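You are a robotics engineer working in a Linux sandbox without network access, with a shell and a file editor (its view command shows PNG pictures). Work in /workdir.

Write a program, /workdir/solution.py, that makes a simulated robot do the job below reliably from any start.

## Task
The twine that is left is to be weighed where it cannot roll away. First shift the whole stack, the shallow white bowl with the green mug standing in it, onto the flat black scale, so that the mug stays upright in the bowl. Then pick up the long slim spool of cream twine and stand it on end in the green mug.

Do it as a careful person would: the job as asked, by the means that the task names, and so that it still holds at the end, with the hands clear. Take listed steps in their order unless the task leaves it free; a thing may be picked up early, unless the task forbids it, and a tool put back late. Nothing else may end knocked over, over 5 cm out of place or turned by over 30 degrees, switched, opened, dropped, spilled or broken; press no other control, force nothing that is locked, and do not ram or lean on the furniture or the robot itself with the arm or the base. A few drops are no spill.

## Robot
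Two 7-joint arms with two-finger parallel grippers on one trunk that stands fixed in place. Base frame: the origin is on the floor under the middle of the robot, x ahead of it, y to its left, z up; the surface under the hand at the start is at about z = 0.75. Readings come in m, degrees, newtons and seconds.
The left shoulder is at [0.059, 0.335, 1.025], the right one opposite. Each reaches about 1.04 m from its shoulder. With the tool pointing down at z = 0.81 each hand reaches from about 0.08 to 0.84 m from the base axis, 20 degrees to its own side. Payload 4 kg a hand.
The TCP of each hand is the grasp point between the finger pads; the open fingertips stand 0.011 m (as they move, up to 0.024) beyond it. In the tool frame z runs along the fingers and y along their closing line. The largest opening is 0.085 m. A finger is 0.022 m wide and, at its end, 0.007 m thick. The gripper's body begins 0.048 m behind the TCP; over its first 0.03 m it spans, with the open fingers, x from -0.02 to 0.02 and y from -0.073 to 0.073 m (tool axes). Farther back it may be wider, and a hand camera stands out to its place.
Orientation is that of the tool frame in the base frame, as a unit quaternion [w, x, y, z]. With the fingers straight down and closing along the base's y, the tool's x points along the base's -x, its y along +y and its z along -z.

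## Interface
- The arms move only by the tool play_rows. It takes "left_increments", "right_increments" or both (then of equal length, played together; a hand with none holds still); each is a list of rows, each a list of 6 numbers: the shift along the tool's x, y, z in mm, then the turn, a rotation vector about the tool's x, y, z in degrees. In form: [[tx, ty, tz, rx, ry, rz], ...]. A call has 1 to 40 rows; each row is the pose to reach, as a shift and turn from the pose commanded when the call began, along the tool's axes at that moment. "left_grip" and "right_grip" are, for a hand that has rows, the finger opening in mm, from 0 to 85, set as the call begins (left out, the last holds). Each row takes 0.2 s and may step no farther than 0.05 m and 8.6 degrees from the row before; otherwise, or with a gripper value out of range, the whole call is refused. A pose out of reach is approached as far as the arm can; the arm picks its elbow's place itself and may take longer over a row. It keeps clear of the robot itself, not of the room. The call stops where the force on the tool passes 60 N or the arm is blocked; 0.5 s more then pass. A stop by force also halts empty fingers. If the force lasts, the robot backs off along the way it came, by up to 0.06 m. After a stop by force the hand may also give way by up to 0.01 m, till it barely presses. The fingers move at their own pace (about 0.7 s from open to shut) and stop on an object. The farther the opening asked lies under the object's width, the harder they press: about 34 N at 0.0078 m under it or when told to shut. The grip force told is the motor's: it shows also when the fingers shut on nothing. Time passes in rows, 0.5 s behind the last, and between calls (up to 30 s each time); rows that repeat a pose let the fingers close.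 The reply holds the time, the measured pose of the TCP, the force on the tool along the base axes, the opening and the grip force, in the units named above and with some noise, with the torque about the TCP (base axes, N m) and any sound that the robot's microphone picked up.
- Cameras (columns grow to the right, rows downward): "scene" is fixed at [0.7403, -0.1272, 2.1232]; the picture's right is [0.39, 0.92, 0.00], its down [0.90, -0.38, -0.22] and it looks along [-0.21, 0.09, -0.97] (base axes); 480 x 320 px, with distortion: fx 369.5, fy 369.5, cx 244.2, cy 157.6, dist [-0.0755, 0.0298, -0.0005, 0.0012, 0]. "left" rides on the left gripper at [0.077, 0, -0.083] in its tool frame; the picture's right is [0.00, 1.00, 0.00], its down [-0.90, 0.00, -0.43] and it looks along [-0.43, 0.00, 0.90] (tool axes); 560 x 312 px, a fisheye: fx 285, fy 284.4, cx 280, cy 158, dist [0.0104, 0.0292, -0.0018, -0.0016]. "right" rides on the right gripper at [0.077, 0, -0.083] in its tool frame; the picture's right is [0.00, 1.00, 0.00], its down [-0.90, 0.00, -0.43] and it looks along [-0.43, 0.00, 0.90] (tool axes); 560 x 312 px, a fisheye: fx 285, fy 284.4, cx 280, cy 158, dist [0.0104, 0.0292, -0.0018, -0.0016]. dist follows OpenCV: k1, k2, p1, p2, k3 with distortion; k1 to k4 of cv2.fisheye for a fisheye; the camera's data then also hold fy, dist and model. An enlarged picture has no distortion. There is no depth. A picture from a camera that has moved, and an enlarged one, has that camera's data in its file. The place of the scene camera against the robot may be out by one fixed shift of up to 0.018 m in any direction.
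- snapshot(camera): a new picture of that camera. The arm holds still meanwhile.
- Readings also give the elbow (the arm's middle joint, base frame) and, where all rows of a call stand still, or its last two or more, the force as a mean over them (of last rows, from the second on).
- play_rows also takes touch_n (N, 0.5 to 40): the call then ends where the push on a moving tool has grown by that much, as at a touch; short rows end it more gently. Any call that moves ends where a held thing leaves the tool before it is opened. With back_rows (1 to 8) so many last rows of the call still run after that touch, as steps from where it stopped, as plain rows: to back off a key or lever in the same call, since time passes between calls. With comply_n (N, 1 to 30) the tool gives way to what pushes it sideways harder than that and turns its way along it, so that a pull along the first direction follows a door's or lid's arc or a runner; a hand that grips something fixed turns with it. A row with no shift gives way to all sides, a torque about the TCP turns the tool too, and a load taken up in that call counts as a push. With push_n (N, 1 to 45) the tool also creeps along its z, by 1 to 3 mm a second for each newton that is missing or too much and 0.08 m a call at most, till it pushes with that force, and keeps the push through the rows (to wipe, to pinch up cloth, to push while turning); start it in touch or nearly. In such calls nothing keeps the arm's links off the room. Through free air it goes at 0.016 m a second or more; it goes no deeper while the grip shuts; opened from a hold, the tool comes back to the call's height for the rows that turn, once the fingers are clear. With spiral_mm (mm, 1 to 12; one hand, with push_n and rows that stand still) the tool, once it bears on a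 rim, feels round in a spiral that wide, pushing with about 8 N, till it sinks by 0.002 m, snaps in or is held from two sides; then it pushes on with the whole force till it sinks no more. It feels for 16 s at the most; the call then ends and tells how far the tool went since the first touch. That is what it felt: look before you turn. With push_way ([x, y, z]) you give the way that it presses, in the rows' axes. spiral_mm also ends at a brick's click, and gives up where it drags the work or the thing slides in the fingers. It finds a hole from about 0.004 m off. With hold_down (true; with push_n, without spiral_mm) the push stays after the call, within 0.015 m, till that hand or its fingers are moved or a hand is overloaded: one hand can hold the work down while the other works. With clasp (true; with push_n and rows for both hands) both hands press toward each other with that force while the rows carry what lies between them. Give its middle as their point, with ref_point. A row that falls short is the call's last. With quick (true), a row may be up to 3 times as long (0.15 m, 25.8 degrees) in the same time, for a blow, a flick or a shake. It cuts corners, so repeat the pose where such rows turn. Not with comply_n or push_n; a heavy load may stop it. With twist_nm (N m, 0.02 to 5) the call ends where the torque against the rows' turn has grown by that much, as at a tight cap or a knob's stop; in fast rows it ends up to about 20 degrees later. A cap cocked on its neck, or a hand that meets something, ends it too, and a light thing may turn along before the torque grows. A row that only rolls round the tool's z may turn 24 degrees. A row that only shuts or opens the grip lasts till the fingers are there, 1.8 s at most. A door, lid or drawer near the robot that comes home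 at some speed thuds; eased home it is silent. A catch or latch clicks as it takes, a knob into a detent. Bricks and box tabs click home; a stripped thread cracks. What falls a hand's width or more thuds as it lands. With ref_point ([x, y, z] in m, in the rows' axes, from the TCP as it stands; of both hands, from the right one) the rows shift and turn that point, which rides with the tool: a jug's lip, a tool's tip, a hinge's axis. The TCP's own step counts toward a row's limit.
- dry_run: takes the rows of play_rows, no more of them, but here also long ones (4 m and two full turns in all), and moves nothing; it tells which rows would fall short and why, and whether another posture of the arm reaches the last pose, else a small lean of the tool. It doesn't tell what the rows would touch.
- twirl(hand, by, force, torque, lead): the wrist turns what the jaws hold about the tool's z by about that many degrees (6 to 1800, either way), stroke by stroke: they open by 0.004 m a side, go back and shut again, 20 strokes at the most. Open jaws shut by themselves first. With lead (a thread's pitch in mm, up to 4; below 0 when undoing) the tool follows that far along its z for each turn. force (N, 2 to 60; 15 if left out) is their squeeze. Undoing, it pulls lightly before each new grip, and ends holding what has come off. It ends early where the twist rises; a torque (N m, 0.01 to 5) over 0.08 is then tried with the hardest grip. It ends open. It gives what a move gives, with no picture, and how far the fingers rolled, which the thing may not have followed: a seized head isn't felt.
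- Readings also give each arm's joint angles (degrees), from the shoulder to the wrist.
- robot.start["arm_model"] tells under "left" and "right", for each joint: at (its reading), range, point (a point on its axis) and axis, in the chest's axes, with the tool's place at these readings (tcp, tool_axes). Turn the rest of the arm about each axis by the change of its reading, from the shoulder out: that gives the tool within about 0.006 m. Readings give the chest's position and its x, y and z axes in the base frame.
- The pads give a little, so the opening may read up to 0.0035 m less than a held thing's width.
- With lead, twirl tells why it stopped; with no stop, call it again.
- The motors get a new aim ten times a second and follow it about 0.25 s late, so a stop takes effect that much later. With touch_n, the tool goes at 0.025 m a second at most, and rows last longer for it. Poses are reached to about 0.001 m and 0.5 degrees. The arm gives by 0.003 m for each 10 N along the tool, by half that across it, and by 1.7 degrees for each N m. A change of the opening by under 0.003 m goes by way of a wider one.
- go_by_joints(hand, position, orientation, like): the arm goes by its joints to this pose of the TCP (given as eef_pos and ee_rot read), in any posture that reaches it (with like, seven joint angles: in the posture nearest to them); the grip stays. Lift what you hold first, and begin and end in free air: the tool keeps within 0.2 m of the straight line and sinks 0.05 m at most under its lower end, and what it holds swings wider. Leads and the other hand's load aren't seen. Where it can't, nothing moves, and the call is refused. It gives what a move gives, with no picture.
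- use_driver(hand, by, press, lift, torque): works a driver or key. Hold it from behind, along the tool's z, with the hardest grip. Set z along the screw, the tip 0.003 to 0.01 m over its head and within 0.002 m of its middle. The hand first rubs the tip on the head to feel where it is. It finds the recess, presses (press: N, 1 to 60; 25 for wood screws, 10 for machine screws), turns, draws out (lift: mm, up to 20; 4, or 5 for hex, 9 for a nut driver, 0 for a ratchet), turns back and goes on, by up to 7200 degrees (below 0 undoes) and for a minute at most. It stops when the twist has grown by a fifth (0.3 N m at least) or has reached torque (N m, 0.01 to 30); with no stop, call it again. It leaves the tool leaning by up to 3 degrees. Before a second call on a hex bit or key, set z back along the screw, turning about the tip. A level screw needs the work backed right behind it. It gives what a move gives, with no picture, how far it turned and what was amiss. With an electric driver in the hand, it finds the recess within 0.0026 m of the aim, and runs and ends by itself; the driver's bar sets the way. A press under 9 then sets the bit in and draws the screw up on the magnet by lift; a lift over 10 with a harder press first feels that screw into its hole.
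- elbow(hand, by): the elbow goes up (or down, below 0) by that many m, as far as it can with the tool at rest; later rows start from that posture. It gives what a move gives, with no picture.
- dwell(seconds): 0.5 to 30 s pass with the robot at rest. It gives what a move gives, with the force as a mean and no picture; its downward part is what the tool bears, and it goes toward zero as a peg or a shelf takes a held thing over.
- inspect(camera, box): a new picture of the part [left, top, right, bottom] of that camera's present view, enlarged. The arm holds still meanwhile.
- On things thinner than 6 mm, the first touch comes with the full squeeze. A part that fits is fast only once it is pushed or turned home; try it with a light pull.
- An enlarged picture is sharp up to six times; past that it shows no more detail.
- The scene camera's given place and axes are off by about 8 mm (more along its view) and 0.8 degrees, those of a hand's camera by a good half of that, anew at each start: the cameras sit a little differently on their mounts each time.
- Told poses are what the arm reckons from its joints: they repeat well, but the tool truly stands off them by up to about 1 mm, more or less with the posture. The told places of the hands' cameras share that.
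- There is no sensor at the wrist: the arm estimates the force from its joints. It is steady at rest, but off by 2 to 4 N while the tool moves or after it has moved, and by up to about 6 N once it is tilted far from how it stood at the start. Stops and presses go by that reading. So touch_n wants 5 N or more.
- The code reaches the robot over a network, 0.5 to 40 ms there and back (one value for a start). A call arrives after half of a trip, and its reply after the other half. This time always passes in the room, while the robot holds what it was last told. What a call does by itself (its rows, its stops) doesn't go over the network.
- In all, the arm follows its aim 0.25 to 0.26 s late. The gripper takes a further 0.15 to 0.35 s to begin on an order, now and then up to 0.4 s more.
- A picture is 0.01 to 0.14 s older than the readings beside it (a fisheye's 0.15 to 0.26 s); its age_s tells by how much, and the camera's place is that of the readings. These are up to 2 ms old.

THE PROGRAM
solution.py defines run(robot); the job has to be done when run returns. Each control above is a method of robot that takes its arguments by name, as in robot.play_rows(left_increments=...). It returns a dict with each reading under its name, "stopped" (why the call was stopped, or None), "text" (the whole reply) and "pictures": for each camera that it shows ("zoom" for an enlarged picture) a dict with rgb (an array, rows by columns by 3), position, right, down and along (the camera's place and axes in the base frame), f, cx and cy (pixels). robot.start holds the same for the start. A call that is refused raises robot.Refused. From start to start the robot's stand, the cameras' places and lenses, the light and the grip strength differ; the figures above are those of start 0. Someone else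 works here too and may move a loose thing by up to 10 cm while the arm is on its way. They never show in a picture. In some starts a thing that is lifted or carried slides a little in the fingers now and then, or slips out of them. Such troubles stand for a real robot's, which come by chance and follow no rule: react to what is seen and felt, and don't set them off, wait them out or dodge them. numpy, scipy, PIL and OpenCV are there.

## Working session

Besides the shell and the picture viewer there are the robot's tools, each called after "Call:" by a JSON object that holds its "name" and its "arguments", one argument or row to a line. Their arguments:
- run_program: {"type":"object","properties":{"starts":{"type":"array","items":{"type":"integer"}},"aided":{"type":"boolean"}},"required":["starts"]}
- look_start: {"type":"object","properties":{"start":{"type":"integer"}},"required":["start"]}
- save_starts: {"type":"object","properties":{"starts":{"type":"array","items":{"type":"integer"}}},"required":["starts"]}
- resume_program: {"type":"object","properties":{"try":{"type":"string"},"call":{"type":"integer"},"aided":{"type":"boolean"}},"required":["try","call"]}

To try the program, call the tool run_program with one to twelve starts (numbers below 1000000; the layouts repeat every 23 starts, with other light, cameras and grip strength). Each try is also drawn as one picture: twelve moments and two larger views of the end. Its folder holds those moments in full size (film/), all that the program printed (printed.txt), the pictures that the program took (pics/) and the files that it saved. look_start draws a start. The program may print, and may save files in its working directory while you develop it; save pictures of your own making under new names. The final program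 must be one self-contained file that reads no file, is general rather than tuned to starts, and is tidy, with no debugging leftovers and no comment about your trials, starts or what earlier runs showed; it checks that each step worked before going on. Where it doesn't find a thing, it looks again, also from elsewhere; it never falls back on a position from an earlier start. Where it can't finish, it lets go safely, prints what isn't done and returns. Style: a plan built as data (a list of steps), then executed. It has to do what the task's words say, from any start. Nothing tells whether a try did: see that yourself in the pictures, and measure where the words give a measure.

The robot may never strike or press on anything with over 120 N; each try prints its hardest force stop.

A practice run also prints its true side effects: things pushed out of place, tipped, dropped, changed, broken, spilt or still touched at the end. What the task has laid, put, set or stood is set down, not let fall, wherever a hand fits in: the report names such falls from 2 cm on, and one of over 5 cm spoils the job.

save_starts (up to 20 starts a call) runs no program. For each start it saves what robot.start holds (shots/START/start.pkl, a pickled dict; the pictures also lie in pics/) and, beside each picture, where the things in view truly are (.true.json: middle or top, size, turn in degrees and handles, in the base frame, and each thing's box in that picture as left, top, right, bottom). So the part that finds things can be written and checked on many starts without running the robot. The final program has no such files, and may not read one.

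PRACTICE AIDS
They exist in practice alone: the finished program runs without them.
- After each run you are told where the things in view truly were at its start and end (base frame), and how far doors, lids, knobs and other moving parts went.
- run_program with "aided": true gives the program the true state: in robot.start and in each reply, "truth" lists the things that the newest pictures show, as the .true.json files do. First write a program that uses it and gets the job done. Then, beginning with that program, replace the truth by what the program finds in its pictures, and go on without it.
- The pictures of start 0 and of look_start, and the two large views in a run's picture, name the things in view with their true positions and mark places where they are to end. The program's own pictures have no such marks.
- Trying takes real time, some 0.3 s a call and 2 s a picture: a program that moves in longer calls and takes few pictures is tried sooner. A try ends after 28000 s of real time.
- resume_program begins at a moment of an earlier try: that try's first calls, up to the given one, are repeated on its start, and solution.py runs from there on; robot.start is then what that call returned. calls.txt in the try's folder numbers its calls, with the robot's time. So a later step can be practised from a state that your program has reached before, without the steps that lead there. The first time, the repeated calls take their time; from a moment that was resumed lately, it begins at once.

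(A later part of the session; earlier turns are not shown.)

```bash
cd /workdir; cat src/a_head.py src/b_see.py
```

```text
"""Shift the bowl and mug onto the scale, then stand the spool of twine in the mug.

Two hands carry the bowl by its rim, so that it stays level. One hand stands the spool
in the mug while the other watches from the side. Everything is found with the hand
cameras. Lengths are in metres and angles in degrees, in the robot's base frame.
"""
import itertools
from collections import namedtuple

import cv2
import numpy as np
from scipy.optimize import least_squares
from scipy.spatial.transform import Rotation

UP = np.array([0.0, 0.0, 1.0])
HANDS = ("left", "right")
TABLE_Z = 0.75

# Sizes of the things. The mug's heights count from the foot of the bowl it stands in.
BOWL_RADIUS, BOWL_HEIGHT, BOWL_FLARE = 0.0835, 0.033, 33.0
MUG_RADIUS, MUG_BORE, MUG_TOP, MUG_FLOOR = 0.039, 0.037, 0.100, 0.012
SCALE_LENGTH, SCALE_WIDTH, SCALE_HEIGHT = 0.22, 0.17, 0.018
PAN_FROM_MIDDLE, DISPLAY_FROM_MIDDLE = 0.018, 0.086
SPOOL_LENGTH, SPOOL_RADIUS = 0.151, 0.019

# A hand's camera: its place in the tool frame and how far it leans toward the fingers.
CAMERA_PLACE, CAMERA_LEAN = np.array([0.077, 0.0, -0.083]), 25.5

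# The wrist lies this far behind the TCP and is at ease at these distances from the shoulder.
WRIST_BEHIND, WRIST_RANGE = 0.31, (0.28, 0.725)

BRISK, STEADY, GENTLE = 0.18, 0.08, 0.025   # top speeds of the tool, m/s
FREE_Z = 1.0                                # a TCP this high is above everything on the table
RIM_OPENING, SPOOL_OPENING, WIDE_OPEN = 26, 64, 85   # mm
CARRY_HEIGHT = 2 * SCALE_HEIGHT             # of the bowl's foot over the table
GRIP_FROM_MIDDLE = 0.052                    # where the spool is held; the rest goes in the mug
MOST_LEAN = 9.0                             # the spool is set straight if it leans more

# The bearings along which the hands look at the mug, each from its own side.
WATCH_BEARINGS = {"left": -130.0, "right": 100.0}

# Parts of the table to look at, one after the other, when a thing is sought.
NEAR_SPOTS = [np.array([0.45, y, TABLE_Z]) for y in (0.0, 0.3, -0.3)]
FAR_SPOTS = [np.array([0.77, y, TABLE_Z]) for y in (0.0, 0.25, -0.25)]

Pose = namedtuple("Pose", "place axes")
Ring = namedtuple("Ring", "centre radius score")
Stack = namedtuple("Stack", "foot mouth handle")
Scale = namedtuple("Scale", "centre bearing score")
Spool = namedtuple("Spool", "centre axis score")


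class Trouble(Exception):
    """A step has not worked."""


# ---------------------------------------------------------------- geometry

def heading(degrees):
    """The level unit vector (or vectors) at that angle from the base's x."""
    angle = np.radians(degrees)
    return np.stack([np.cos(angle), np.sin(angle), np.zeros_like(angle)], -1)


def bearing(vector):
    return float(np.degrees(np.arctan2(vector[1], vector[0])))


def wrap(degrees):
    return (degrees + 180.0) % 360.0 - 180.0


def unit(vector):
    return vector / np.linalg.norm(vector, axis=-1, keepdims=True)


def level_gap(a, b):
    return float(np.hypot(a[0] - b[0], a[1] - b[1]))


def angle_between(a, b):
    return float(np.degrees(np.arccos(np.clip(unit(a) @ unit(b), -1, 1))))


def at_height(place, z):
    return np.array([place[0], place[1], z])


def turn(rotation_vector):
    return Rotation.from_rotvec(rotation_vector, degrees=True).as_matrix()


def turn_vector(matrix):
    return Rotation.from_matrix(matrix).as_rotvec(degrees=True)


def swing_onto(a, b):
    """The smallest turn that takes the direction a to b."""
    axis = np.cross(a, b)
    return turn(axis / (np.linalg.norm(axis) + 1e-12) * angle_between(a, b))


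def pitched(direction, pitch):
    """Tool axes: the fingers pitched from straight down toward a bearing, on the camera's side."""
    ahead, angle = heading(direction), np.radians(pitch)
    x = ahead * np.cos(angle) + UP * np.sin(angle)
    z = ahead * np.sin(angle) - UP * np.cos(angle)
    return np.column_stack([x, np.cross(z, x), z])


def shifted(pose, shift):
    return Pose(pose.place + shift, pose.axes)


def backed(pose, distance):
    return shifted(pose, -distance * pose.axes[:, 2])


def between(start, end, share, long_way=False):
    """A pose on the way from start to end, swung about the vertical and tilted evenly."""
    change = end.axes @ start.axes.T
    quaternion = Rotation.from_matrix(change).as_quat()
    swing = wrap(2 * np.degrees(np.arctan2(quaternion[2], quaternion[3])))
    tilt = turn_vector(turn(-swing * UP) @ change)
    if long_way:
        swing -= np.copysign(360.0, swing)
    return Pose(start.place + share * (end.place - start.place),
                turn(share * swing * UP) @ turn(share * tilt) @ start.axes)


def looking_pose(target, direction, slant, distance):
    """The camera sees the target clear of the fingers, along a line slanted toward a bearing."""
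    axes = pitched(direction, slant + CAMERA_LEAN - 8)
    camera = target - distance * pitched(direction, slant)[:, 2]
    return Pose(camera - axes @ CAMERA_PLACE, axes)


def rim_pose(foot, direction):
    """The fingers astride the bowl's wall at that bearing, the camera away from the robot."""
    z = pitched(direction, -BOWL_FLARE)[:, 2]
    x = heading(direction + 90)
    x = x * np.copysign(1.0, x[0])
    rim = foot + UP * BOWL_HEIGHT + heading(direction) * (BOWL_RADIUS - 0.0025)
    return backed(Pose(rim, np.column_stack([x, np.cross(z, x), z])), 0.002)


# ---------------------------------------------------------------- seeing

class View:
    """A hand camera's picture, corrected for how the camera really sits on its mount."""

    def __init__(self, picture, tool_axes=np.eye(3), mount=np.zeros(6)):
        self.rgb = np.asarray(picture["rgb"], np.float32)
        self.tool_axes = tool_axes
        self.place = np.array(picture["position"]) + tool_axes @ mount[:3]
        told = np.array([picture["right"], picture["down"], picture["along"]]).T
        self.axes = turn(tool_axes @ mount[3:]) @ told
        self.focal = picture["f"], picture.get("fy", picture["f"])
        self.middle = picture["cx"], picture["cy"]
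        self.fisheye = picture["dist"] if picture.get("model") == "fisheye" else None

    def project(self, points):
        """The columns and rows at which these points show."""
        local = (points - self.place).astype(np.float32) @ self.axes.astype(np.float32)
        x, y, z = local[..., 0], local[..., 1], local[..., 2]
        if self.fisheye is None:
            gain = 1 / np.maximum(z, 1e-3)
        else:
            off_axis = np.hypot(x, y) + 1e-9
            angle = np.arctan2(off_axis, z)
            gain = angle * np.polyval([*self.fisheye[::-1], 1], angle ** 2) / off_axis
        return (np.float32(x * gain * self.focal[0] + self.middle[0]),
                np.float32(y * gain * self.focal[1] + self.middle[1]))

    def sample(self, image, points):
        """The image's values at a 2-D array of points; NaN outside the picture."""
        return cv2.remap(image, *self.project(points), cv2.INTER_LINEAR, borderValue=[np.nan] * 4)

    def pixels_per_metre(self, place):
        return self.focal[0] / np.linalg.norm(place - self.place)

    def colours(self):
        return cv2.split(cv2.GaussianBlur(self.rgb, (0, 0), 0.8))

    def whiteness(self):
        return np.log(np.minimum.reduce(self.colours()) + 15)

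    def greenness(self):
        red, green, blue = self.colours()
        return (green - np.maximum(red, blue)) / (green + 15)

    def brownness(self):
        red, _, blue = self.colours()
        return np.log((red + 10) / (blue + 10))


def grid_search(score, start, spans, steps, rounds):
    """The best parameters on a grid about the start, refined round by round, and their score.

    score takes rows of parameters and how coarse the grid still is (1 at first).
    """
    best, spans, steps = (np.array(v, float) for v in (start, spans, steps))
    for coarseness in 0.5 ** np.arange(rounds):
        counts = np.round(spans / steps).astype(int)
        ticks = [np.arange(-n, n + 1) for n in counts]
        grid = np.stack(np.meshgrid(*ticks, indexing="ij"), -1).reshape(-1, len(best))
        trials = best + grid * steps
        scores = np.concatenate([score(trials[i:i + 2000], coarseness)
                                 for i in range(0, len(trials), 2000)])
        best = trials[np.argmax(scores)]
        spans, steps = np.minimum(spans, steps * 1.5), steps / 2
    return best, float(scores.max())


def edge_score(view, image, points, outward, gap, contrast):
    """For each row of outline points, the share along which the image falls off outward."""
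    fall = view.sample(image, points - gap * outward) - view.sample(image, points + gap * outward)
    return np.nan_to_num(np.tanh(fall / contrast)).mean(1)


def find_ring(view, image, contrast, near, radius, span):
    """The level ring of about that radius, at the height of near, that edges a bright disc."""
    def score(trials, coarseness):
        outward = heading(np.linspace(0, 360, 32 if coarseness == 1 else 120, endpoint=False))
        centres = np.column_stack([trials[:, :2], np.full(len(trials), near[2])])
        points = centres[:, None] + trials[:, 2, None, None] * outward
        gap = max(step * coarseness, 1.2 / view.pixels_per_metre(near))
        return edge_score(view, image, points, outward, gap, contrast)

    step = min(radius / 14, span / 3)
    (x, y, _), _ = grid_search(score, [*near[:2], radius], [span, span, 0], [step] * 3, 2)
    (x, y, radius), best = grid_search(lambda trials, c: score(trials, c / 2), [x, y, radius],
                                       [step, step, step / 2], [step / 2, step / 2, step / 4], 4)
    return Ring(np.array([x, y, near[2]]), radius, best)


def find_bowl_rim(view, foot, span):
    return find_ring(view, view.whiteness(), 0.5, foot + UP * BOWL_HEIGHT, BOWL_RADIUS, span)


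def find_mug_rim(view, foot, span):
    """The mug's mouth shows as a white disc in a green ring."""
    return find_ring(view, -view.greenness(), 0.12, foot + UP * MUG_TOP, MUG_BORE, span)


def find_rims(view, foot, span):
    """The bowl's rim and the rim of the mug in it, or None if either does not show."""
    bowl = find_bowl_rim(view, foot, span)
    mug = find_mug_rim(view, at_height(bowl.centre, foot[2]), 0.03)
    return (bowl, mug) if bowl.score > 0.4 and mug.score > 0.2 else None


def fit_mount(sightings):
    """The camera's shift and turn on its mount with which its sightings of both rims agree.

    Also gives the worst disagreement that is left.
    """
    def errors(guess):
        for view, rims in sightings:
            for ring, radius, centre in zip(rims, (BOWL_RADIUS, MUG_BORE), guess[6:].reshape(2, 2)):
                ray = turn(view.tool_axes @ guess[3:6]) @ (ring.centre - view.place)
                seen = view.place + view.tool_axes @ guess[:3] + ray * radius / ring.radius
                error = seen - at_height(centre, ring.centre[2])
                # The ring's size tells its distance, but more roughly than its place its bearing.
                yield error - unit(ray) * (error @ unit(ray)) * (1 - radius / 0.3)

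    def residuals(guess):
        return np.concatenate([*np.divide(list(errors(guess)), 0.0006),
                               guess[:3] / 0.003, guess[3:6] / 0.35])

    start = np.concatenate([np.zeros(6), *(ring.centre[:2] for ring in sightings[0][1])])
    best = least_squares(residuals, start, x_scale="jac").x
    return best[:6], float(np.abs(list(errors(best))).max())


def mug_patch(view):
    """The largest green patch in the picture."""
    count, labels, stats, _ = cv2.connectedComponentsWithStats(np.uint8(view.greenness() > 0.2))
    return labels == 1 + np.argmax(stats[1:, cv2.CC_STAT_AREA]) if count > 1 else labels > 0


def overlap(first, second):
    return (first & second).sum() / max((first | second).sum(), 1)


def find_handle(view, mug):
    """The bearing of the mug's handle, seen from above."""
    angles = np.arange(0.0, 360.0, 2.0)
    radii = MUG_RADIUS + np.linspace(0.014, 0.030, 6)
    points = mug - UP * 0.015 + heading(angles)[:, None] * radii[:, None]
    green = np.clip(np.nan_to_num(view.sample(view.greenness(), points)).mean(1), 0, None)
    return bearing(green ** 4 @ heading(angles))


def scale_outline(count):
    """Points and outward normals along the scale's straight edges, in its own axes."""
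    run = np.linspace(-0.85, 0.85, count)[:, None]
    half = np.array([SCALE_LENGTH, SCALE_WIDTH]) / 2
    normals = np.array([[1, 0], [0, 1], [-1, 0], [0, -1]])
    points = np.concatenate([(normal + run * normal[::-1]) * half for normal in normals])
    return points, np.repeat(normals, count, 0)


def find_scale(views, near, span, direction=0.0, swing=90.0, hidden=None):
    """The grey rectangle of the scale's size that these views show best against the table.

    hidden gives for a view the mask of what is known to stand in front of the table.
    """
    images = [view.brownness() for view in views]
    if hidden:
        images = [np.where(hidden(view), np.nan, image) for view, image in zip(views, images)]

    def score(trials, coarseness):
        flat, normals = scale_outline(8 if coarseness == 1 else 24)
        axes = np.stack([heading(trials[:, 2]), heading(trials[:, 2] + 90)], 1)
        centres = np.column_stack([trials[:, :2], np.full(len(trials), TABLE_Z + SCALE_HEIGHT)])
        outline, gap = centres[:, None] + flat @ axes, max(0.012 * coarseness, 0.004)
        inside = centres[:, None] + 0.75 * flat @ axes
        return np.mean([edge_score(view, image, outline, -normals @ axes, gap, 0.4)
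                        - (view.sample(image, inside) > 0.5).mean(1)
                        for view, image in zip(views, images)], 0)

    (x, y, direction), best = grid_search(score, [*near[:2], direction], [span, span, swing],
                                          [0.012, 0.012, 7.5], 5)
    return Scale(np.array([x, y, TABLE_Z + SCALE_HEIGHT]), direction, best)


def stack_mask(view, foot):
    """Where the stack and the fingers that hold it show in this view."""
    mask = np.zeros(view.rgb.shape[:2], np.uint8)
    mask[int(0.65 * len(mask)):] = 1
    circle = heading(np.arange(0, 360, 15.0))
    for radius, height in ((BOWL_RADIUS, BOWL_HEIGHT), (MUG_RADIUS, MUG_TOP)):
        solid = np.vstack([foot + circle * radius * 0.8, foot + UP * height + circle * radius])
        hull = cv2.convexHull(np.column_stack(view.project(solid)).astype(np.int32))
        cv2.fillConvexPoly(mask, hull, 1)
    return cv2.dilate(mask, np.ones((15, 15), np.uint8)) > 0


def facing_pan(view, scale):
    """The same scale, its bearing pointing from the greenish display toward the pan."""
    along, across = heading(scale.bearing), heading(scale.bearing + 90)
    patch = (np.linspace(-0.006, 0.006, 5)[:, None, None] * along
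             + np.linspace(-0.025, 0.025, 15)[:, None] * across)
    greenness = view.greenness()
    ahead, behind = (np.nanmean(view.sample(greenness, scale.centre + patch + along * reach))
                     for reach in (DISPLAY_FROM_MIDDLE, -DISPLAY_FROM_MIDDLE))
    return scale._replace(bearing=wrap(scale.bearing + 180 * (ahead > behind)))


def winding_field(view, place):
    """How strongly and which way (as doubled angles) the picture is ribbed like cream twine."""
    size = view.pixels_per_metre(place)

    def blur(image, metres):
        return cv2.GaussianBlur(image, (0, 0), max(metres * size, 0.7))

    grey = blur(np.log(view.rgb.mean(2) + 15), 0.0004)
    slope = cv2.Scharr(grey, cv2.CV_32F, 1, 0) + 1j * cv2.Scharr(grey, cv2.CV_32F, 0, 1)
    slope /= np.hypot(np.abs(slope), 0.015 * 32000 / size)
    # A lone edge slopes one way only, ribs slope both ways: take the local mean out.
    slope -= blur(slope.real, 0.0014) + 1j * blur(slope.imag, 0.0014)
    red, green, blue = cv2.split(blur(view.rgb, 0.002))
    tint = np.maximum(2 * np.abs(red - green), np.abs(green - blue)) / (green + 15)
    ribs = slope ** 2 * np.clip((0.6 - tint) / 0.2, 0, 1)
    return blur(np.dstack([ribs.real, ribs.imag]).astype(np.float32), 0.0015)


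def winding_score(view, field, centres, axes, first=-0.5, last=0.5):
    """How much more ribbed a spool at each place is than what lies round it.

    Only the part from first to last counts (in spool lengths from its middle).
    """
    across = unit(np.cross(axes, centres - view.place))
    frames = np.stack([axes * SPOOL_LENGTH, across * SPOOL_RADIUS,
                       np.cross(axes, across) * SPOOL_RADIUS], 1)

    def ribbing(lengthwise, sideways):
        s, t = (grid.ravel() for grid in np.meshgrid(lengthwise, sideways))
        bulge = np.sqrt(np.clip(1 - t * t, 0, None))
        points = centres[:, None] + np.column_stack([s, t, bulge]) @ frames
        wound = np.column_stack([0 * s, bulge + (bulge == 0), -t * (bulge > 0)]) @ frames
        (u0, v0), (u1, v1) = view.project(points), view.project(points + 0.1 * wound)
        doubled = 2 * np.arctan2(v1 - v0, u1 - u0)
        ribs = np.nan_to_num(view.sample(field, points))
        return np.tanh(-(ribs[..., 0] * np.cos(doubled) + ribs[..., 1] * np.sin(doubled)) / 0.25)

    body, width = np.linspace(first + 0.02, last - 0.02, 25), np.linspace(-0.8, 0.8, 5)
    ends = [end * (1 + reach) for end in (first, last) if abs(end) == 0.5 for reach in (0.06, 0.12)]
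    around = np.hstack([ribbing(body, [-1.15, 1.15]), ribbing(ends, width)])
    return ribbing(body, width).mean(1) - 0.5 * around.mean(1)


def find_lying_spool(view, near, span):
    """The spool on its side on the table."""
    near = at_height(near, TABLE_Z + SPOOL_RADIUS)
    field = winding_field(view, near)

    def score(trials, _):
        centres = np.column_stack([trials[:, :2], np.full(len(trials), near[2])])
        return winding_score(view, field, centres, heading(trials[:, 2]))

    (x, y, direction), best = grid_search(score, [*near[:2], 0], [span, span, 90],
                                          [0.008, 0.008, 10], 5)
    return Spool(np.array([x, y, near[2]]), heading(direction), best)


def refit_spool(views, guess, shifts, tilts, part):
    """The spool near a guess: shifted by up to each of shifts, its axis bent by up to tilts."""
    fields = [winding_field(view, guess.centre) for view in views]
    pivot = SPOOL_LENGTH * np.mean(part)

    def placed(trials):
        axes = unit(guess.axis + trials[..., len(shifts):] @ tilts)
        centres = guess.centre + trials[..., :len(shifts)] @ shifts + pivot * (guess.axis - axes)
        return centres, axes

    def score(trials, _):
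        return np.mean([winding_score(view, field, *placed(trials), *part)
                        for view, field in zip(views, fields)], 0)

    ones = np.ones(len(shifts) + len(tilts))
    best, best_score = grid_search(score, 0 * ones, ones, ones / 4, 4)
    return Spool(*placed(best), best_score)
```

```bash
cd /workdir; cat src/c_rig.py src/d_job.py
```

```text
# ---------------------------------------------------------------- moving

class Rig:
    """The two arms and their cameras, worked by poses in the base frame."""

    def __init__(self, robot):
        self.robot, self.state = robot, robot.start
        self.mounts = {hand: np.zeros(6) for hand in HANDS}
        self.start_poses = {hand: self.pose(hand) for hand in HANDS}
        chest, axes = np.array(self.state["chest position"]), np.array(self.state["chest axes"])
        self.shoulders = {hand: chest + np.array(self.state["arm_model"][hand]["point"][1]) @ axes
                          for hand in HANDS}

    def pose(self, hand):
        w, x, y, z = self.state[f"{hand}_ee_rot"]
        axes = Rotation.from_quat([x, y, z, w]).as_matrix()
        return Pose(np.array(self.state[f"{hand}_eef_pos"]), axes)

    def holds(self, hand, least, most):
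        """Whether the fingers press on something of a width between these."""
        return (least < self.state[f"{hand}_width"] < most
                and self.state[f"{hand}_finger_force"] > 8)

    def facing(self, hand, place):
        return bearing(place - self.shoulders[hand])

    def at_ease(self, hand, poses):
        wrists = np.array([backed(pose, WRIST_BEHIND).place for pose in poses])
        reaches = np.linalg.norm(wrists - self.shoulders[hand], axis=1)
        return WRIST_RANGE[0] < reaches.min() and reaches.max() < WRIST_RANGE[1]

    def rows(self, paths):
        """Each hand's list of poses as the rows that play_rows takes."""
        rows = {}
        for hand, poses in paths.items():
            place, axes = self.pose(hand)
            rows[f"{hand}_increments"] = [
                [*map(float, 1000 * (pose.place - place) @ axes),
                 *map(float, turn_vector(axes.T @ pose.axes))] for pose in poses]
        return rows

    def can_follow(self, routes):
        """Whether the hands reach every pose on their routes, from where they are."""
        paths = {hand: [between(start, end, share)
                        for start, end in zip([self.pose(hand), *route], route)
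                        for share in (0.25, 0.5, 0.75, 1.0)] for hand, route in routes.items()}
        try:
            return "fall short" not in self.robot.dry_run(**self.rows(paths))["text"]
        except self.robot.Refused:
            return False

    def move(self, goals, speed=BRISK, grip=None, touch=None):
        """Ease the hands to their goals together; tell whether they got there."""
        starts = {hand: self.pose(hand) for hand in goals}
        seconds = max(max(np.linalg.norm(goal.place - starts[hand].place) / speed,
                          np.linalg.norm(turn_vector(goal.axes.T @ starts[hand].axes)) / 35)
                      for hand, goal in goals.items())
        shares = np.linspace(0, 1, int(np.clip(1.5 * seconds / 0.2, 2, 38)) + 2)[1:]
        shares = np.append(shares ** 2 * (3 - 2 * shares), 1.0)
        options = self.rows({hand: [between(starts[hand], goal, share) for share in shares]
                             for hand, goal in goals.items()})
        if grip is not None:
            options.update({f"{hand}_grip": grip for hand in goals})
        if touch is not None:
            options["touch_n"] = touch
        self.state = self.robot.play_rows(**options)
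        return all(self.is_at(hand, goal) for hand, goal in goals.items())

    def is_at(self, hand, goal):
        pose = self.pose(hand)
        return (np.linalg.norm(pose.place - goal.place) < 0.004
                and np.linalg.norm(turn_vector(pose.axes.T @ goal.axes)) < 2.5)

    def set_grip(self, hands, opening):
        options = {f"{hand}_increments": [[0.0] * 6] * 6 for hand in hands}
        options.update({f"{hand}_grip": opening for hand in hands})
        self.state = self.robot.play_rows(**options)

    def lower(self, hands, expected, touch):
        """Go down until what is held bears on something; tell how much sooner than expected."""
        goals = {hand: shifted(self.pose(hand), -UP * (expected + 0.007)) for hand in hands}
        heights = [self.pose(hands[0]).place[2]]
        for extra in (0, 2, 4):
            self.move(goals, GENTLE, touch=touch + extra)
            heights.append(self.pose(hands[0]).place[2])
            early = expected - (heights[0] - heights[-1])
            if early < 0.004 or (extra and heights[-2] - heights[-1] < 0.003):
                break
        return early

    def rise(self, hands):
        """Take the hands up into free air, first along their fingers if they are among things."""
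        deep = [hand for hand in hands if self.pose(hand).place[2] < TABLE_Z + 0.15]
        if deep:
            self.move({hand: backed(self.pose(hand), 0.1) for hand in deep}, STEADY)
        low = {hand: self.pose(hand) for hand in hands if self.pose(hand).place[2] < FREE_Z - 0.02}
        if low:
            self.move({hand: Pose(at_height(place, FREE_Z), axes)
                       for hand, (place, axes) in low.items()})

    def go_by_joints(self, hand, pose):
        """Go there with the joints in the middle of their ranges; tell whether that was possible."""
        x, y, z, w = map(float, Rotation.from_matrix(pose.axes).as_quat())
        facing = self.facing(hand, pose.place)
        like = [(-facing if hand == "left" else facing) - 25, 30, -35, 85, 0, 60,
                float(np.clip(wrap(facing - bearing(pose.axes[:, 1]) - 90), -150, 150))]
        try:
            self.state = self.robot.go_by_joints(hand=hand, position=pose.place.tolist(),
                                                 orientation=[w, x, y, z], like=like)
        except self.robot.Refused:
            return False
        return True

    def fly(self, hand, choices, grip):
        """Take an empty hand through free air to the first of these poses that it reaches."""
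        self.rise([hand])
        if np.abs(self.state[f"{hand}_joint angles"])[[0, 2, 4]].max() > 110:
            self.go_by_joints(hand, self.pose(hand))
        choices = [pose for pose in choices if self.at_ease(hand, [pose])]
        for pose in choices:
            round_about = between(self.pose(hand), pose, 0.5, long_way=True)
            for route in ([pose], [round_about, pose]):
                if (self.can_follow({hand: route})
                        and all(self.move({hand: leg}, grip=grip) for leg in route)):
                    return
        for pose in choices:
            if self.go_by_joints(hand, pose) and self.move({hand: pose}, grip=grip):
                return
        raise Trouble(f"the {hand} hand cannot get where it has to be")

    def park(self, hand):
        """Take a hand up and out to its own side."""
        place = self.shoulders[hand] * [1, 1.4, 1] + [0.4, 0, 0.1]
        if level_gap(self.pose(hand).place, place) > 0.02:
            self.fly(hand, [Pose(place, pitched(0.0, 0))], WIDE_OPEN)

    def hover_over(self, hand, target, distance, roll=0.0, slant=0.0):
        """Bring a hand's camera over the target, leaned or rolled if the reach calls for it."""
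        self.park(other(hand))
        direction = self.facing(hand, target) + roll
        self.fly(hand, [looking_pose(target, direction + swing, slant + lean, distance)
                        for lean in (0, 15, 30, -15) for swing in (0, 25, -25)], WIDE_OPEN)

    def watch(self, hand, target):
        """Bring a hand's camera to where it sees the target from the side."""
        choices = []
        for swing, slant in itertools.product((0, -15, 15, -30, 30), (55, 45)):
            direction = WATCH_BEARINGS[hand] + swing
            choices += [looking_pose(target, direction + 180, -slant, 0.36),
                        looking_pose(target, direction, slant, 0.36)]
        self.fly(hand, choices, WIDE_OPEN)

    def look(self, hand):
        picture = self.robot.snapshot(camera=hand)["pictures"][hand]
        return View(picture, self.pose(hand).axes, self.mounts[hand])

    def zoom(self, hand, target, radius):
        """An enlarged view of all that lies within the radius of the target."""
        pose, start = self.pose(hand), self.start_poses[hand]
        whole = View(self.robot.start["pictures"][hand])
        target = start.place + start.axes @ pose.axes.T @ (target - pose.place)
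        size = np.array(whole.rgb.shape[1::-1])
        half = int(min(radius * whole.pixels_per_metre(target), size.min() / 2))
        middle = np.clip(whole.project(target), half, size - half).astype(int)
        box = [int(edge) for edge in (*(middle - half), *(middle + half))]
        picture = self.robot.inspect(camera=hand, box=box)["pictures"]["zoom"]
        return View(picture, pose.axes, self.mounts[hand])


def other(hand):
    return HANDS[1 - HANDS.index(hand)]


# ---------------------------------------------------------------- the job

class Job:
    """What is known of the things so far, and the steps that are done with them."""

    def __init__(self, robot):
        self.rig = Rig(robot)
        self.stack = self.scale = self.spool = None
        self.load = None           # what the hands carry: "stack", "spool" or None
        self.patches = None        # how the mug looked to each hand when the bowl was taken
        self.hand = None           # the hand that handles the spool
        self.held = None           # the spool in that hand's tool frame
        self.upright = None        # that hand's axes for standing the spool
        self.spool_stands = False  # whether the spool was last seen in the mug
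        self.way_back = []         # poses that lead back to where the spool lay

    # -- finding the stack and the scale

    @property
    def pan(self):
        return self.scale.centre + heading(self.scale.bearing) * PAN_FROM_MIDDLE

    def resting_place(self, place):
        """That place at the height of what lies under it: the scale or the table."""
        if self.scale:
            along, across, _ = (place - self.scale.centre) @ turn(UP * self.scale.bearing)
            if abs(along) < SCALE_LENGTH / 2 and abs(across) < SCALE_WIDTH / 2:
                return at_height(place, self.scale.centre[2])
        return at_height(place, TABLE_Z)

    def nearest_hand(self, place):
        """The left hand does the looking, except far over on the right."""
        return "left" if place[1] > self.rig.shoulders["right"][1] * 0.7 else "right"

    def view_from_above(self, place, distance):
        hand = self.nearest_hand(place)
        self.rig.hover_over(hand, place, distance)
        return self.rig.look(hand)

    def measure_stack(self, near):
        """Look straight down on the stack; give the view, or None if the stack is not there."""
        foot = self.resting_place(near)
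        view = self.view_from_above(foot, 0.35)
        rims = find_rims(view, foot, 0.13)
        if rims is None:
            return None
        bowl, mug = (ring.centre for ring in rims)
        self.stack = Stack(at_height(bowl, foot[2]), mug, find_handle(view, mug))
        return view if level_gap(bowl, foot) < 0.03 else self.measure_stack(bowl)

    def locate_stack(self):
        if self.stack and self.measure_stack(self.stack.foot):
            return
        for spot in NEAR_SPOTS + FAR_SPOTS:
            rims = find_rims(self.view_from_above(spot, 0.5), spot, 0.3)
            if rims and self.measure_stack(rims[0].centre):
                return
        raise Trouble("the bowl with the green mug is nowhere to be seen")

    def true_cameras(self):
        """See the stack from three sides with each hand, to learn how its camera sits."""
        for hand in reversed(HANDS):
            self.rig.mounts[hand] = np.zeros(6)
            sightings = []
            for distance, roll, slant in ((0.37, -85, 0), (0.27, 95, 0), (0.32, 0, 20)):
                self.rig.hover_over(hand, self.stack.foot, distance, roll, slant)
                view = self.rig.look(hand)
                sightings.append((view, find_rims(view, self.stack.foot, 0.03)))
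                if sightings[-1][1] is None:
                    raise Trouble("the stack is no longer where it was")
            mount, disagreement = fit_mount(sightings)
            if disagreement > 0.003:
                raise Trouble("the views of the stack do not agree")
            self.rig.mounts[hand] = mount

    def locate_scale(self):
        for spot in ([self.scale.centre] if self.scale else []) + NEAR_SPOTS + FAR_SPOTS:
            rough = find_scale([self.view_from_above(spot, 0.5)], spot, 0.35)
            if rough.score < 0.3:
                continue
            view = self.view_from_above(rough.centre, 0.38)
            scale = find_scale([view], rough.centre, 0.12, self.scale.bearing if self.scale else 0)
            if scale.score > 0.4:
                self.scale = scale if self.scale else facing_pan(view, scale)
                return
        raise Trouble("the scale is nowhere to be seen")

    # -- shifting the stack

    def stack_is_on_pan(self):
        return level_gap(self.stack.foot, self.pan) < 0.018

    def carry_route(self, grip):
        """One hand's poses, from high above the rim to after it has let go on the scale."""
        lifted = shifted(grip, UP * (TABLE_Z + CARRY_HEIGHT - self.stack.foot[2]))
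        placed = shifted(grip, self.pan - self.stack.foot)
        return [backed(grip, 0.25), grip, lifted, shifted(placed, UP * SCALE_HEIGHT), placed,
                backed(placed, 0.1)]

    def rim_grips(self):
        """Pairs of grips on the rim that are clear of the handle, the most opposite first."""
        for skew in (0, -9, 9, -18, 18, -27, 27, -36, 36):
            for right in sorted(np.arange(-140.0, -39.0, 2.0), key=lambda way: abs(way + 90)):
                ways = {"left": right + 180 + skew, "right": right}
                grips = {hand: rim_pose(self.stack.foot, way) for hand, way in ways.items()}
                if all(abs(wrap(ways[hand] - self.stack.handle)) > 31
                       and self.rig.at_ease(hand, self.carry_route(grips[hand])) for hand in HANDS):
                    yield grips
                    break

    def reach_for_rim(self):
        """Bring both hands over a pair of grips from which they can carry the bowl all the way."""
        for grips in self.rim_grips():
            routes = {hand: self.carry_route(grips[hand]) for hand in HANDS}
            for hand in HANDS:
                self.rig.fly(hand, routes[hand][:1], RIM_OPENING)
            if self.rig.can_follow(routes):
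                return grips
        raise Trouble("the hands cannot carry the bowl from where it stands to the scale")

    def take_stack(self):
        rig = self.rig
        self.locate_stack()
        if self.stack_is_on_pan():
            return
        grips = self.reach_for_rim()
        for distance in (0.11, 0.04):
            if not rig.move({hand: backed(grips[hand], distance) for hand in HANDS}, STEADY):
                raise Trouble("the hands were stopped above the bowl")
            rims = [find_bowl_rim(rig.look(hand), self.stack.foot, 0.12) for hand in HANDS]
< truncated lines 305-317 >
...rig.holds(hand, 0.002, 0.014)]

    def move_stack(self, foot):
        """Carry the stack, level, until its foot is there."""
        rig = self.rig
        for _ in range(4):
            starts = {hand: rig.pose(hand) for hand in HANDS}
            rig.move({hand: shifted(starts[hand], foot - self.stack.foot) for hand in HANDS}, STEADY)
            shift = np.mean([rig.pose(hand).place - starts[hand].place for hand in HANDS], 0)
            self.stack = self.stack._replace(foot=self.stack.foot + shift)
            if not self.hands_on_rim():
                raise Trouble("the bowl has slipped out of the fingers")
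            if np.linalg.norm(foot - self.stack.foot) < 0.004:
                return
        raise Trouble("the hands were stopped with the bowl")

    def lift_stack(self):
        if self.load != "stack":
            return
        self.move_stack(at_height(self.stack.foot, TABLE_Z + CARRY_HEIGHT))
        if any(overlap(mug_patch(self.rig.look(hand)), self.patches[hand]) < 0.75 for hand in HANDS):
            raise Trouble("the stack has shifted in the fingers")

    def carry_stack(self):
        """Carry the stack over the pan, and see that the scale still lies under it."""
        if self.load != "stack":
            return
        for _ in range(3):
            self.move_stack(at_height(self.pan, TABLE_Z + CARRY_HEIGHT))
            scale = find_scale([self.rig.look(hand) for hand in HANDS], self.scale.centre, 0.12,
                               self.scale.bearing, 30, lambda view: stack_mask(view, self.stack.foot))
            if scale.score < 0.08 or level_gap(scale.centre, self.scale.centre) < 0.015:
                return
            self.scale = scale

    def set_stack_down(self):
        if self.load != "stack":
            return
        rest = self.resting_place(self.stack.foot)
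        if self.hands_on_rim():
            self.rig.lower(HANDS, self.stack.foot[2] - rest[2], touch=10)
        self.rig.set_grip(HANDS, RIM_OPENING)
        self.load, self.stack = None, self.stack._replace(foot=rest)
        self.rig.rise(HANDS)

    def check_stack(self):
        view = self.measure_stack(self.stack.foot)
        if view is None:
            raise Trouble("the mug and bowl are not to be seen on the scale")
        scale = find_scale([view], self.scale.centre, 0.12, self.scale.bearing, 45)
        if scale.score < 0.3:
            raise Trouble("the scale is not to be seen under the bowl")
        self.scale = scale
        if not self.stack_is_on_pan():
            raise Trouble("the bowl stands off the middle of the scale")

    # -- standing the spool

    def locate_spool(self):
        rig = self.rig
        if self.hand and self.spool_is_in_mug():
            return
        for spot in ([self.spool.centre] if self.spool else []) + FAR_SPOTS + NEAR_SPOTS:
            hand, spot = self.nearest_hand(spot), at_height(spot, TABLE_Z)
            rig.hover_over(hand, spot, 0.45)
            rough = find_lying_spool(rig.zoom(hand, spot, 0.22), spot, 0.2)
            if rough.score < 0.35:
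                continue
            rig.hover_over(hand, rough.centre, 0.3)
            spool = find_lying_spool(rig.zoom(hand, rough.centre, 0.13), rough.centre, 0.05)
            if spool.score > 0.55:
                self.spool = spool
                return
        raise Trouble("the spool is nowhere to be seen")

    def spool_grip(self, direction, pitch):
        """The fingers round one end of the lying spool, pointing along it toward the other."""
        place = self.spool.centre - heading(direction) * GRIP_FROM_MIDDLE + UP * 0.006
        return Pose(place, pitched(direction, pitch))

    def spool_route(self, grip, upright):
        """The poses from the grip to where the spool hangs upright just over the mug.

        It comes at the mug from the side, so that the loose twine stays outside.
        """
        over = self.stack.mouth + UP * (GRIP_FROM_MIDDLE + SPOOL_LENGTH / 2 + 0.04)
        aside = unit(at_height(grip.place - over, 0))
        high = at_height(grip.place - 0.05 * aside, over[2] - 0.02)
        return [shifted(grip, UP * 0.06), Pose(high, grip.axes),
                Pose(over + 0.13 * aside, upright), Pose(over, upright)]

    def spool_plans(self):
        """Each hand, grip and upright pose that could do, the handiest first."""
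        for hand, pitch in itertools.product(HANDS, (52, 60)):
            facing, along = self.rig.facing(hand, self.spool.centre), bearing(self.spool.axis)
            ways = (45, 25, 55, 0, -35) if hand == "left" else (-40, -60, -80, -20)
            for direction in sorted((along, along + 180), key=lambda d: abs(wrap(d - facing))):
                for way in ways:
                    yield hand, self.spool_grip(direction, pitch), pitched(way, pitch - 90)

    def reach_for_spool(self):
        """Bring a hand over a grip from which it can take the spool all the way into the mug."""
        rig = self.rig
        for hand, grip, upright in self.spool_plans():
            route = self.spool_route(grip, upright)
            standing = shifted(route[-1], -UP * (0.04 + MUG_TOP - MUG_FLOOR))
            ready = backed(grip, 0.12)
            route = [Pose(at_height(ready.place, FREE_Z), grip.axes), ready, grip, *route,
                     standing, backed(standing, 0.1)]
            if rig.at_ease(hand, route):
                rig.park(other(hand))
                rig.fly(hand, route[:1], SPOOL_OPENING)
                if rig.can_follow({hand: route[1:]}):
                    self.hand, self.upright = hand, upright
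                    return grip
        raise Trouble("neither hand can take the spool from where it lies to the mug")

    def take_spool(self):
        rig = self.rig
        if self.spool_stands:
            return
        grip = self.reach_for_spool()
        if not rig.move({self.hand: backed(grip, 0.12)}):
            raise Trouble("the hand was stopped above the spool")
        seen = find_lying_spool(rig.zoom(self.hand, self.spool.centre, 0.12), self.spool.centre, 0.03)
        if (seen.score < 0.5 or level_gap(seen.centre, self.spool.centre) > 0.012
                or abs(seen.axis @ self.spool.axis) < np.cos(np.radians(8))):
            raise Trouble("the spool is no longer where it was")
        if not (rig.move({self.hand: backed(grip, 0.045)}, STEADY)
                and rig.move({self.hand: grip}, GENTLE, touch=7)):
            raise Trouble("the fingers met something on their way to the spool")
        self.way_back = [grip]
        self.close_on_spool(self.spool)

    def close_on_spool(self, spool):
        self.rig.set_grip([self.hand], 0)
        if not self.holds_spool():
            self.rig.set_grip([self.hand], SPOOL_OPENING)
            raise Trouble("the fingers have not caught the spool")
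        self.load, self.spool_stands = "spool", False
        self.note_hold(spool)

    def holds_spool(self):
        return self.rig.holds(self.hand, 1.5 * SPOOL_RADIUS, 2.7 * SPOOL_RADIUS)

    def note_hold(self, spool):
        """Keep how the spool lies in the hand, its axis toward its free end.

        The pads centre it along their closing line.
        """
        place, axes = self.rig.pose(self.hand)
        centre, axis = (spool.centre - place) @ axes * [1, 0, 1], spool.axis @ axes * [1, 0, 1]
        self.held = Spool(centre, unit(axis) * np.sign(axis @ centre), spool.score)

    def move_spool(self, goal, speed=STEADY):
        """A tug on the loose twine can end a move early; go on if the spool is still held."""
        for _ in range(4):
            arrived = self.rig.move({self.hand: goal}, speed)
            if not self.holds_spool():
                self.load = None
                raise Trouble("the spool has slipped out of the fingers")
            if arrived:
                return
        raise Trouble("the hand was stopped with the spool")

    def carry_spool(self):
        if self.load != "spool":
            return
        for goal in self.spool_route(self.way_back[0], self.upright)[:-1]:
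            self.move_spool(goal, 0.12)
            self.way_back.append(goal)
        self.rig.watch(other(self.hand), self.stack.mouth + UP * 0.03)

    def watch_stack(self):
        """See from the side that the stack still stands where it did."""
        bowl = find_bowl_rim(self.rig.look(other(self.hand)), self.stack.foot, 0.12)
        if bowl.score < 0.3 or level_gap(bowl.centre, self.stack.foot) > 0.012:
            raise Trouble("the stack is no longer where it was")

    def watch_spool(self):
        """See from the side how the spool really lies in the fingers."""
        place, axes = self.rig.pose(self.hand)
        guess = Spool(place + axes @ self.held.centre, axes @ self.held.axis, 0)
        sideways = np.cross(axes[:, 1], guess.axis)
        view = self.rig.zoom(other(self.hand), guess.centre, 0.12)
        spool = refit_spool([view], guess, np.array([0.025 * sideways, 0.025 * guess.axis]),
                            np.array([0.4 * sideways]), (-0.22, 0.5))
        if spool.score < 0.35:
            raise Trouble("the spool is not to be seen in the fingers")
        self.note_hold(spool)
        return spool

    def hanging_pose(self, clearance):
        """The hand's pose that has the spool upright, its end that far over the mug's mouth."""
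        axes = swing_onto(self.upright @ self.held.axis, -UP) @ self.upright
        end = self.held.centre + self.held.axis * SPOOL_LENGTH / 2
        return Pose(self.stack.mouth + UP * clearance - axes @ end, axes)

    def aim_spool(self):
        if self.load != "spool":
            return
        self.watch_stack()
        self.move_spool(self.hanging_pose(0.04))
        for _ in range(4):
            spool = self.watch_spool()
            miss = level_gap(spool.centre + spool.axis * SPOOL_LENGTH / 2, self.stack.mouth)
            self.move_spool(self.hanging_pose(0.02))
            if miss < 0.005 and angle_between(spool.axis, -UP) < 3.5:
                return
        raise Trouble("the spool will not stay aimed at the mug")

    def stand_spool(self):
        if self.load != "spool":
            return
        early = self.rig.lower([self.hand], 0.02 + MUG_TOP - MUG_FLOOR, touch=5)
        if early > 0.04 and self.holds_spool():
            self.move_spool(self.hanging_pose(0.04))
            raise Trouble("the spool has caught on the mug")
        self.rig.set_grip([self.hand], SPOOL_OPENING + 8)
        self.load = None
        self.rig.move({self.hand: backed(self.rig.pose(self.hand), 0.1)}, STEADY)

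    def spool_is_in_mug(self):
        """Look from two sides for the part of the spool that stands out of the mug."""
        views = []
        for hand in HANDS:
            self.rig.watch(hand, self.stack.mouth + UP * 0.03)
            views.append(self.rig.zoom(hand, self.stack.mouth + UP * 0.02, 0.09))
        middle = self.stack.mouth + UP * (MUG_FLOOR - MUG_TOP + SPOOL_LENGTH / 2)
        level = np.eye(3)[:2]
        spool = refit_spool(views, Spool(middle, UP, 0), 0.03 * level, 0.32 * level, (0.1, 0.5))
        self.spool_stands = spool.score > 0.4
        if self.spool_stands:
            self.spool = spool
        return self.spool_stands

    def check_spool(self):
        if not self.spool_is_in_mug():
            raise Trouble("the spool is not to be seen in the mug")
        self.watch_stack()

    def straighten_spool(self):
        """A spool that leans on the mug's rim is lifted and stood again."""
        for _ in range(2):
            if angle_between(self.spool.axis, UP) < MOST_LEAN:
                return
            grip = Pose(self.spool.centre + self.spool.axis * GRIP_FROM_MIDDLE, self.upright)
            self.rig.fly(self.hand, [backed(grip, 0.12)], SPOOL_OPENING + 8)
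            if not self.rig.move({self.hand: grip}, GENTLE, touch=7):
                raise Trouble("the fingers met something on their way to the spool")
            self.close_on_spool(Spool(grip.place - UP * GRIP_FROM_MIDDLE, UP, 0))
            self.move_spool(self.hanging_pose(0.04))
            self.aim_spool()
            self.stand_spool()
            self.check_spool()

    # -- leaving

    def let_go(self):
        """Set down whatever is still held, and take the hands clear."""
        self.set_stack_down()
        if self.load == "spool":
            self.rig.park(other(self.hand))
            for pose in reversed(self.way_back[1:]):
                self.rig.move({self.hand: pose}, 0.12)
            self.rig.lower([self.hand], self.rig.pose(self.hand).place[2] - self.way_back[0].place[2], touch=5)
            self.rig.set_grip([self.hand], SPOOL_OPENING)
            self.load = None
        self.rig.rise(HANDS)
        for hand in HANDS:
            self.rig.park(hand)


# ---------------------------------------------------------------- the plan

Step = namedtuple("Step", "name action again_from")

PLAN = [
    Step("find the stack", Job.locate_stack, "find the stack"),
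    Step("true the cameras", Job.true_cameras, "find the stack"),
    Step("find the scale", Job.locate_scale, "find the scale"),
    Step("take the bowl by its rim", Job.take_stack, "take the bowl by its rim"),
    Step("lift the stack", Job.lift_stack, "take the bowl by its rim"),
    Step("carry it over the scale", Job.carry_stack, "find the scale"),
    Step("set it down", Job.set_stack_down, "find the scale"),
    Step("check the stack on the scale", Job.check_stack, "find the scale"),
    Step("find the spool", Job.locate_spool, "find the spool"),
    Step("take the spool", Job.take_spool, "find the spool"),
    Step("carry it to the mug", Job.carry_spool, "find the spool"),
    Step("aim it at the mug", Job.aim_spool, "check the stack on the scale"),
    Step("stand it in the mug", Job.stand_spool, "check the stack on the scale"),
    Step("check the spool in the mug", Job.check_spool, "check the stack on the scale"),
    Step("set it straight if it leans", Job.straighten_spool, "check the stack on the scale"),
    Step("take the hands clear", Job.let_go, "take the hands clear"),
]
TRIES_PER_STEP = 4


def run(robot):
    job = Job(robot)
    names = [step.name for step in PLAN]
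    failures = dict.fromkeys(names, 0)
    index = 0
    while index < len(PLAN):
        step = PLAN[index]
        try:
            step.action(job)
            index += 1
        except (Trouble, robot.Refused) as trouble:
            print(f"{step.name}: {trouble}")
            failures[step.name] += 1
            try:
                job.let_go()
            except (Trouble, robot.Refused) as further:
                print(f"taking the hands clear: {further}")
            if failures[step.name] == TRIES_PER_STEP:
                print("Not done: " + "; ".join(names[index:]) + ".")
                return
            index = names.index(step.again_from)
    print("Done: the stack is on the scale and the spool stands in the mug.")
```

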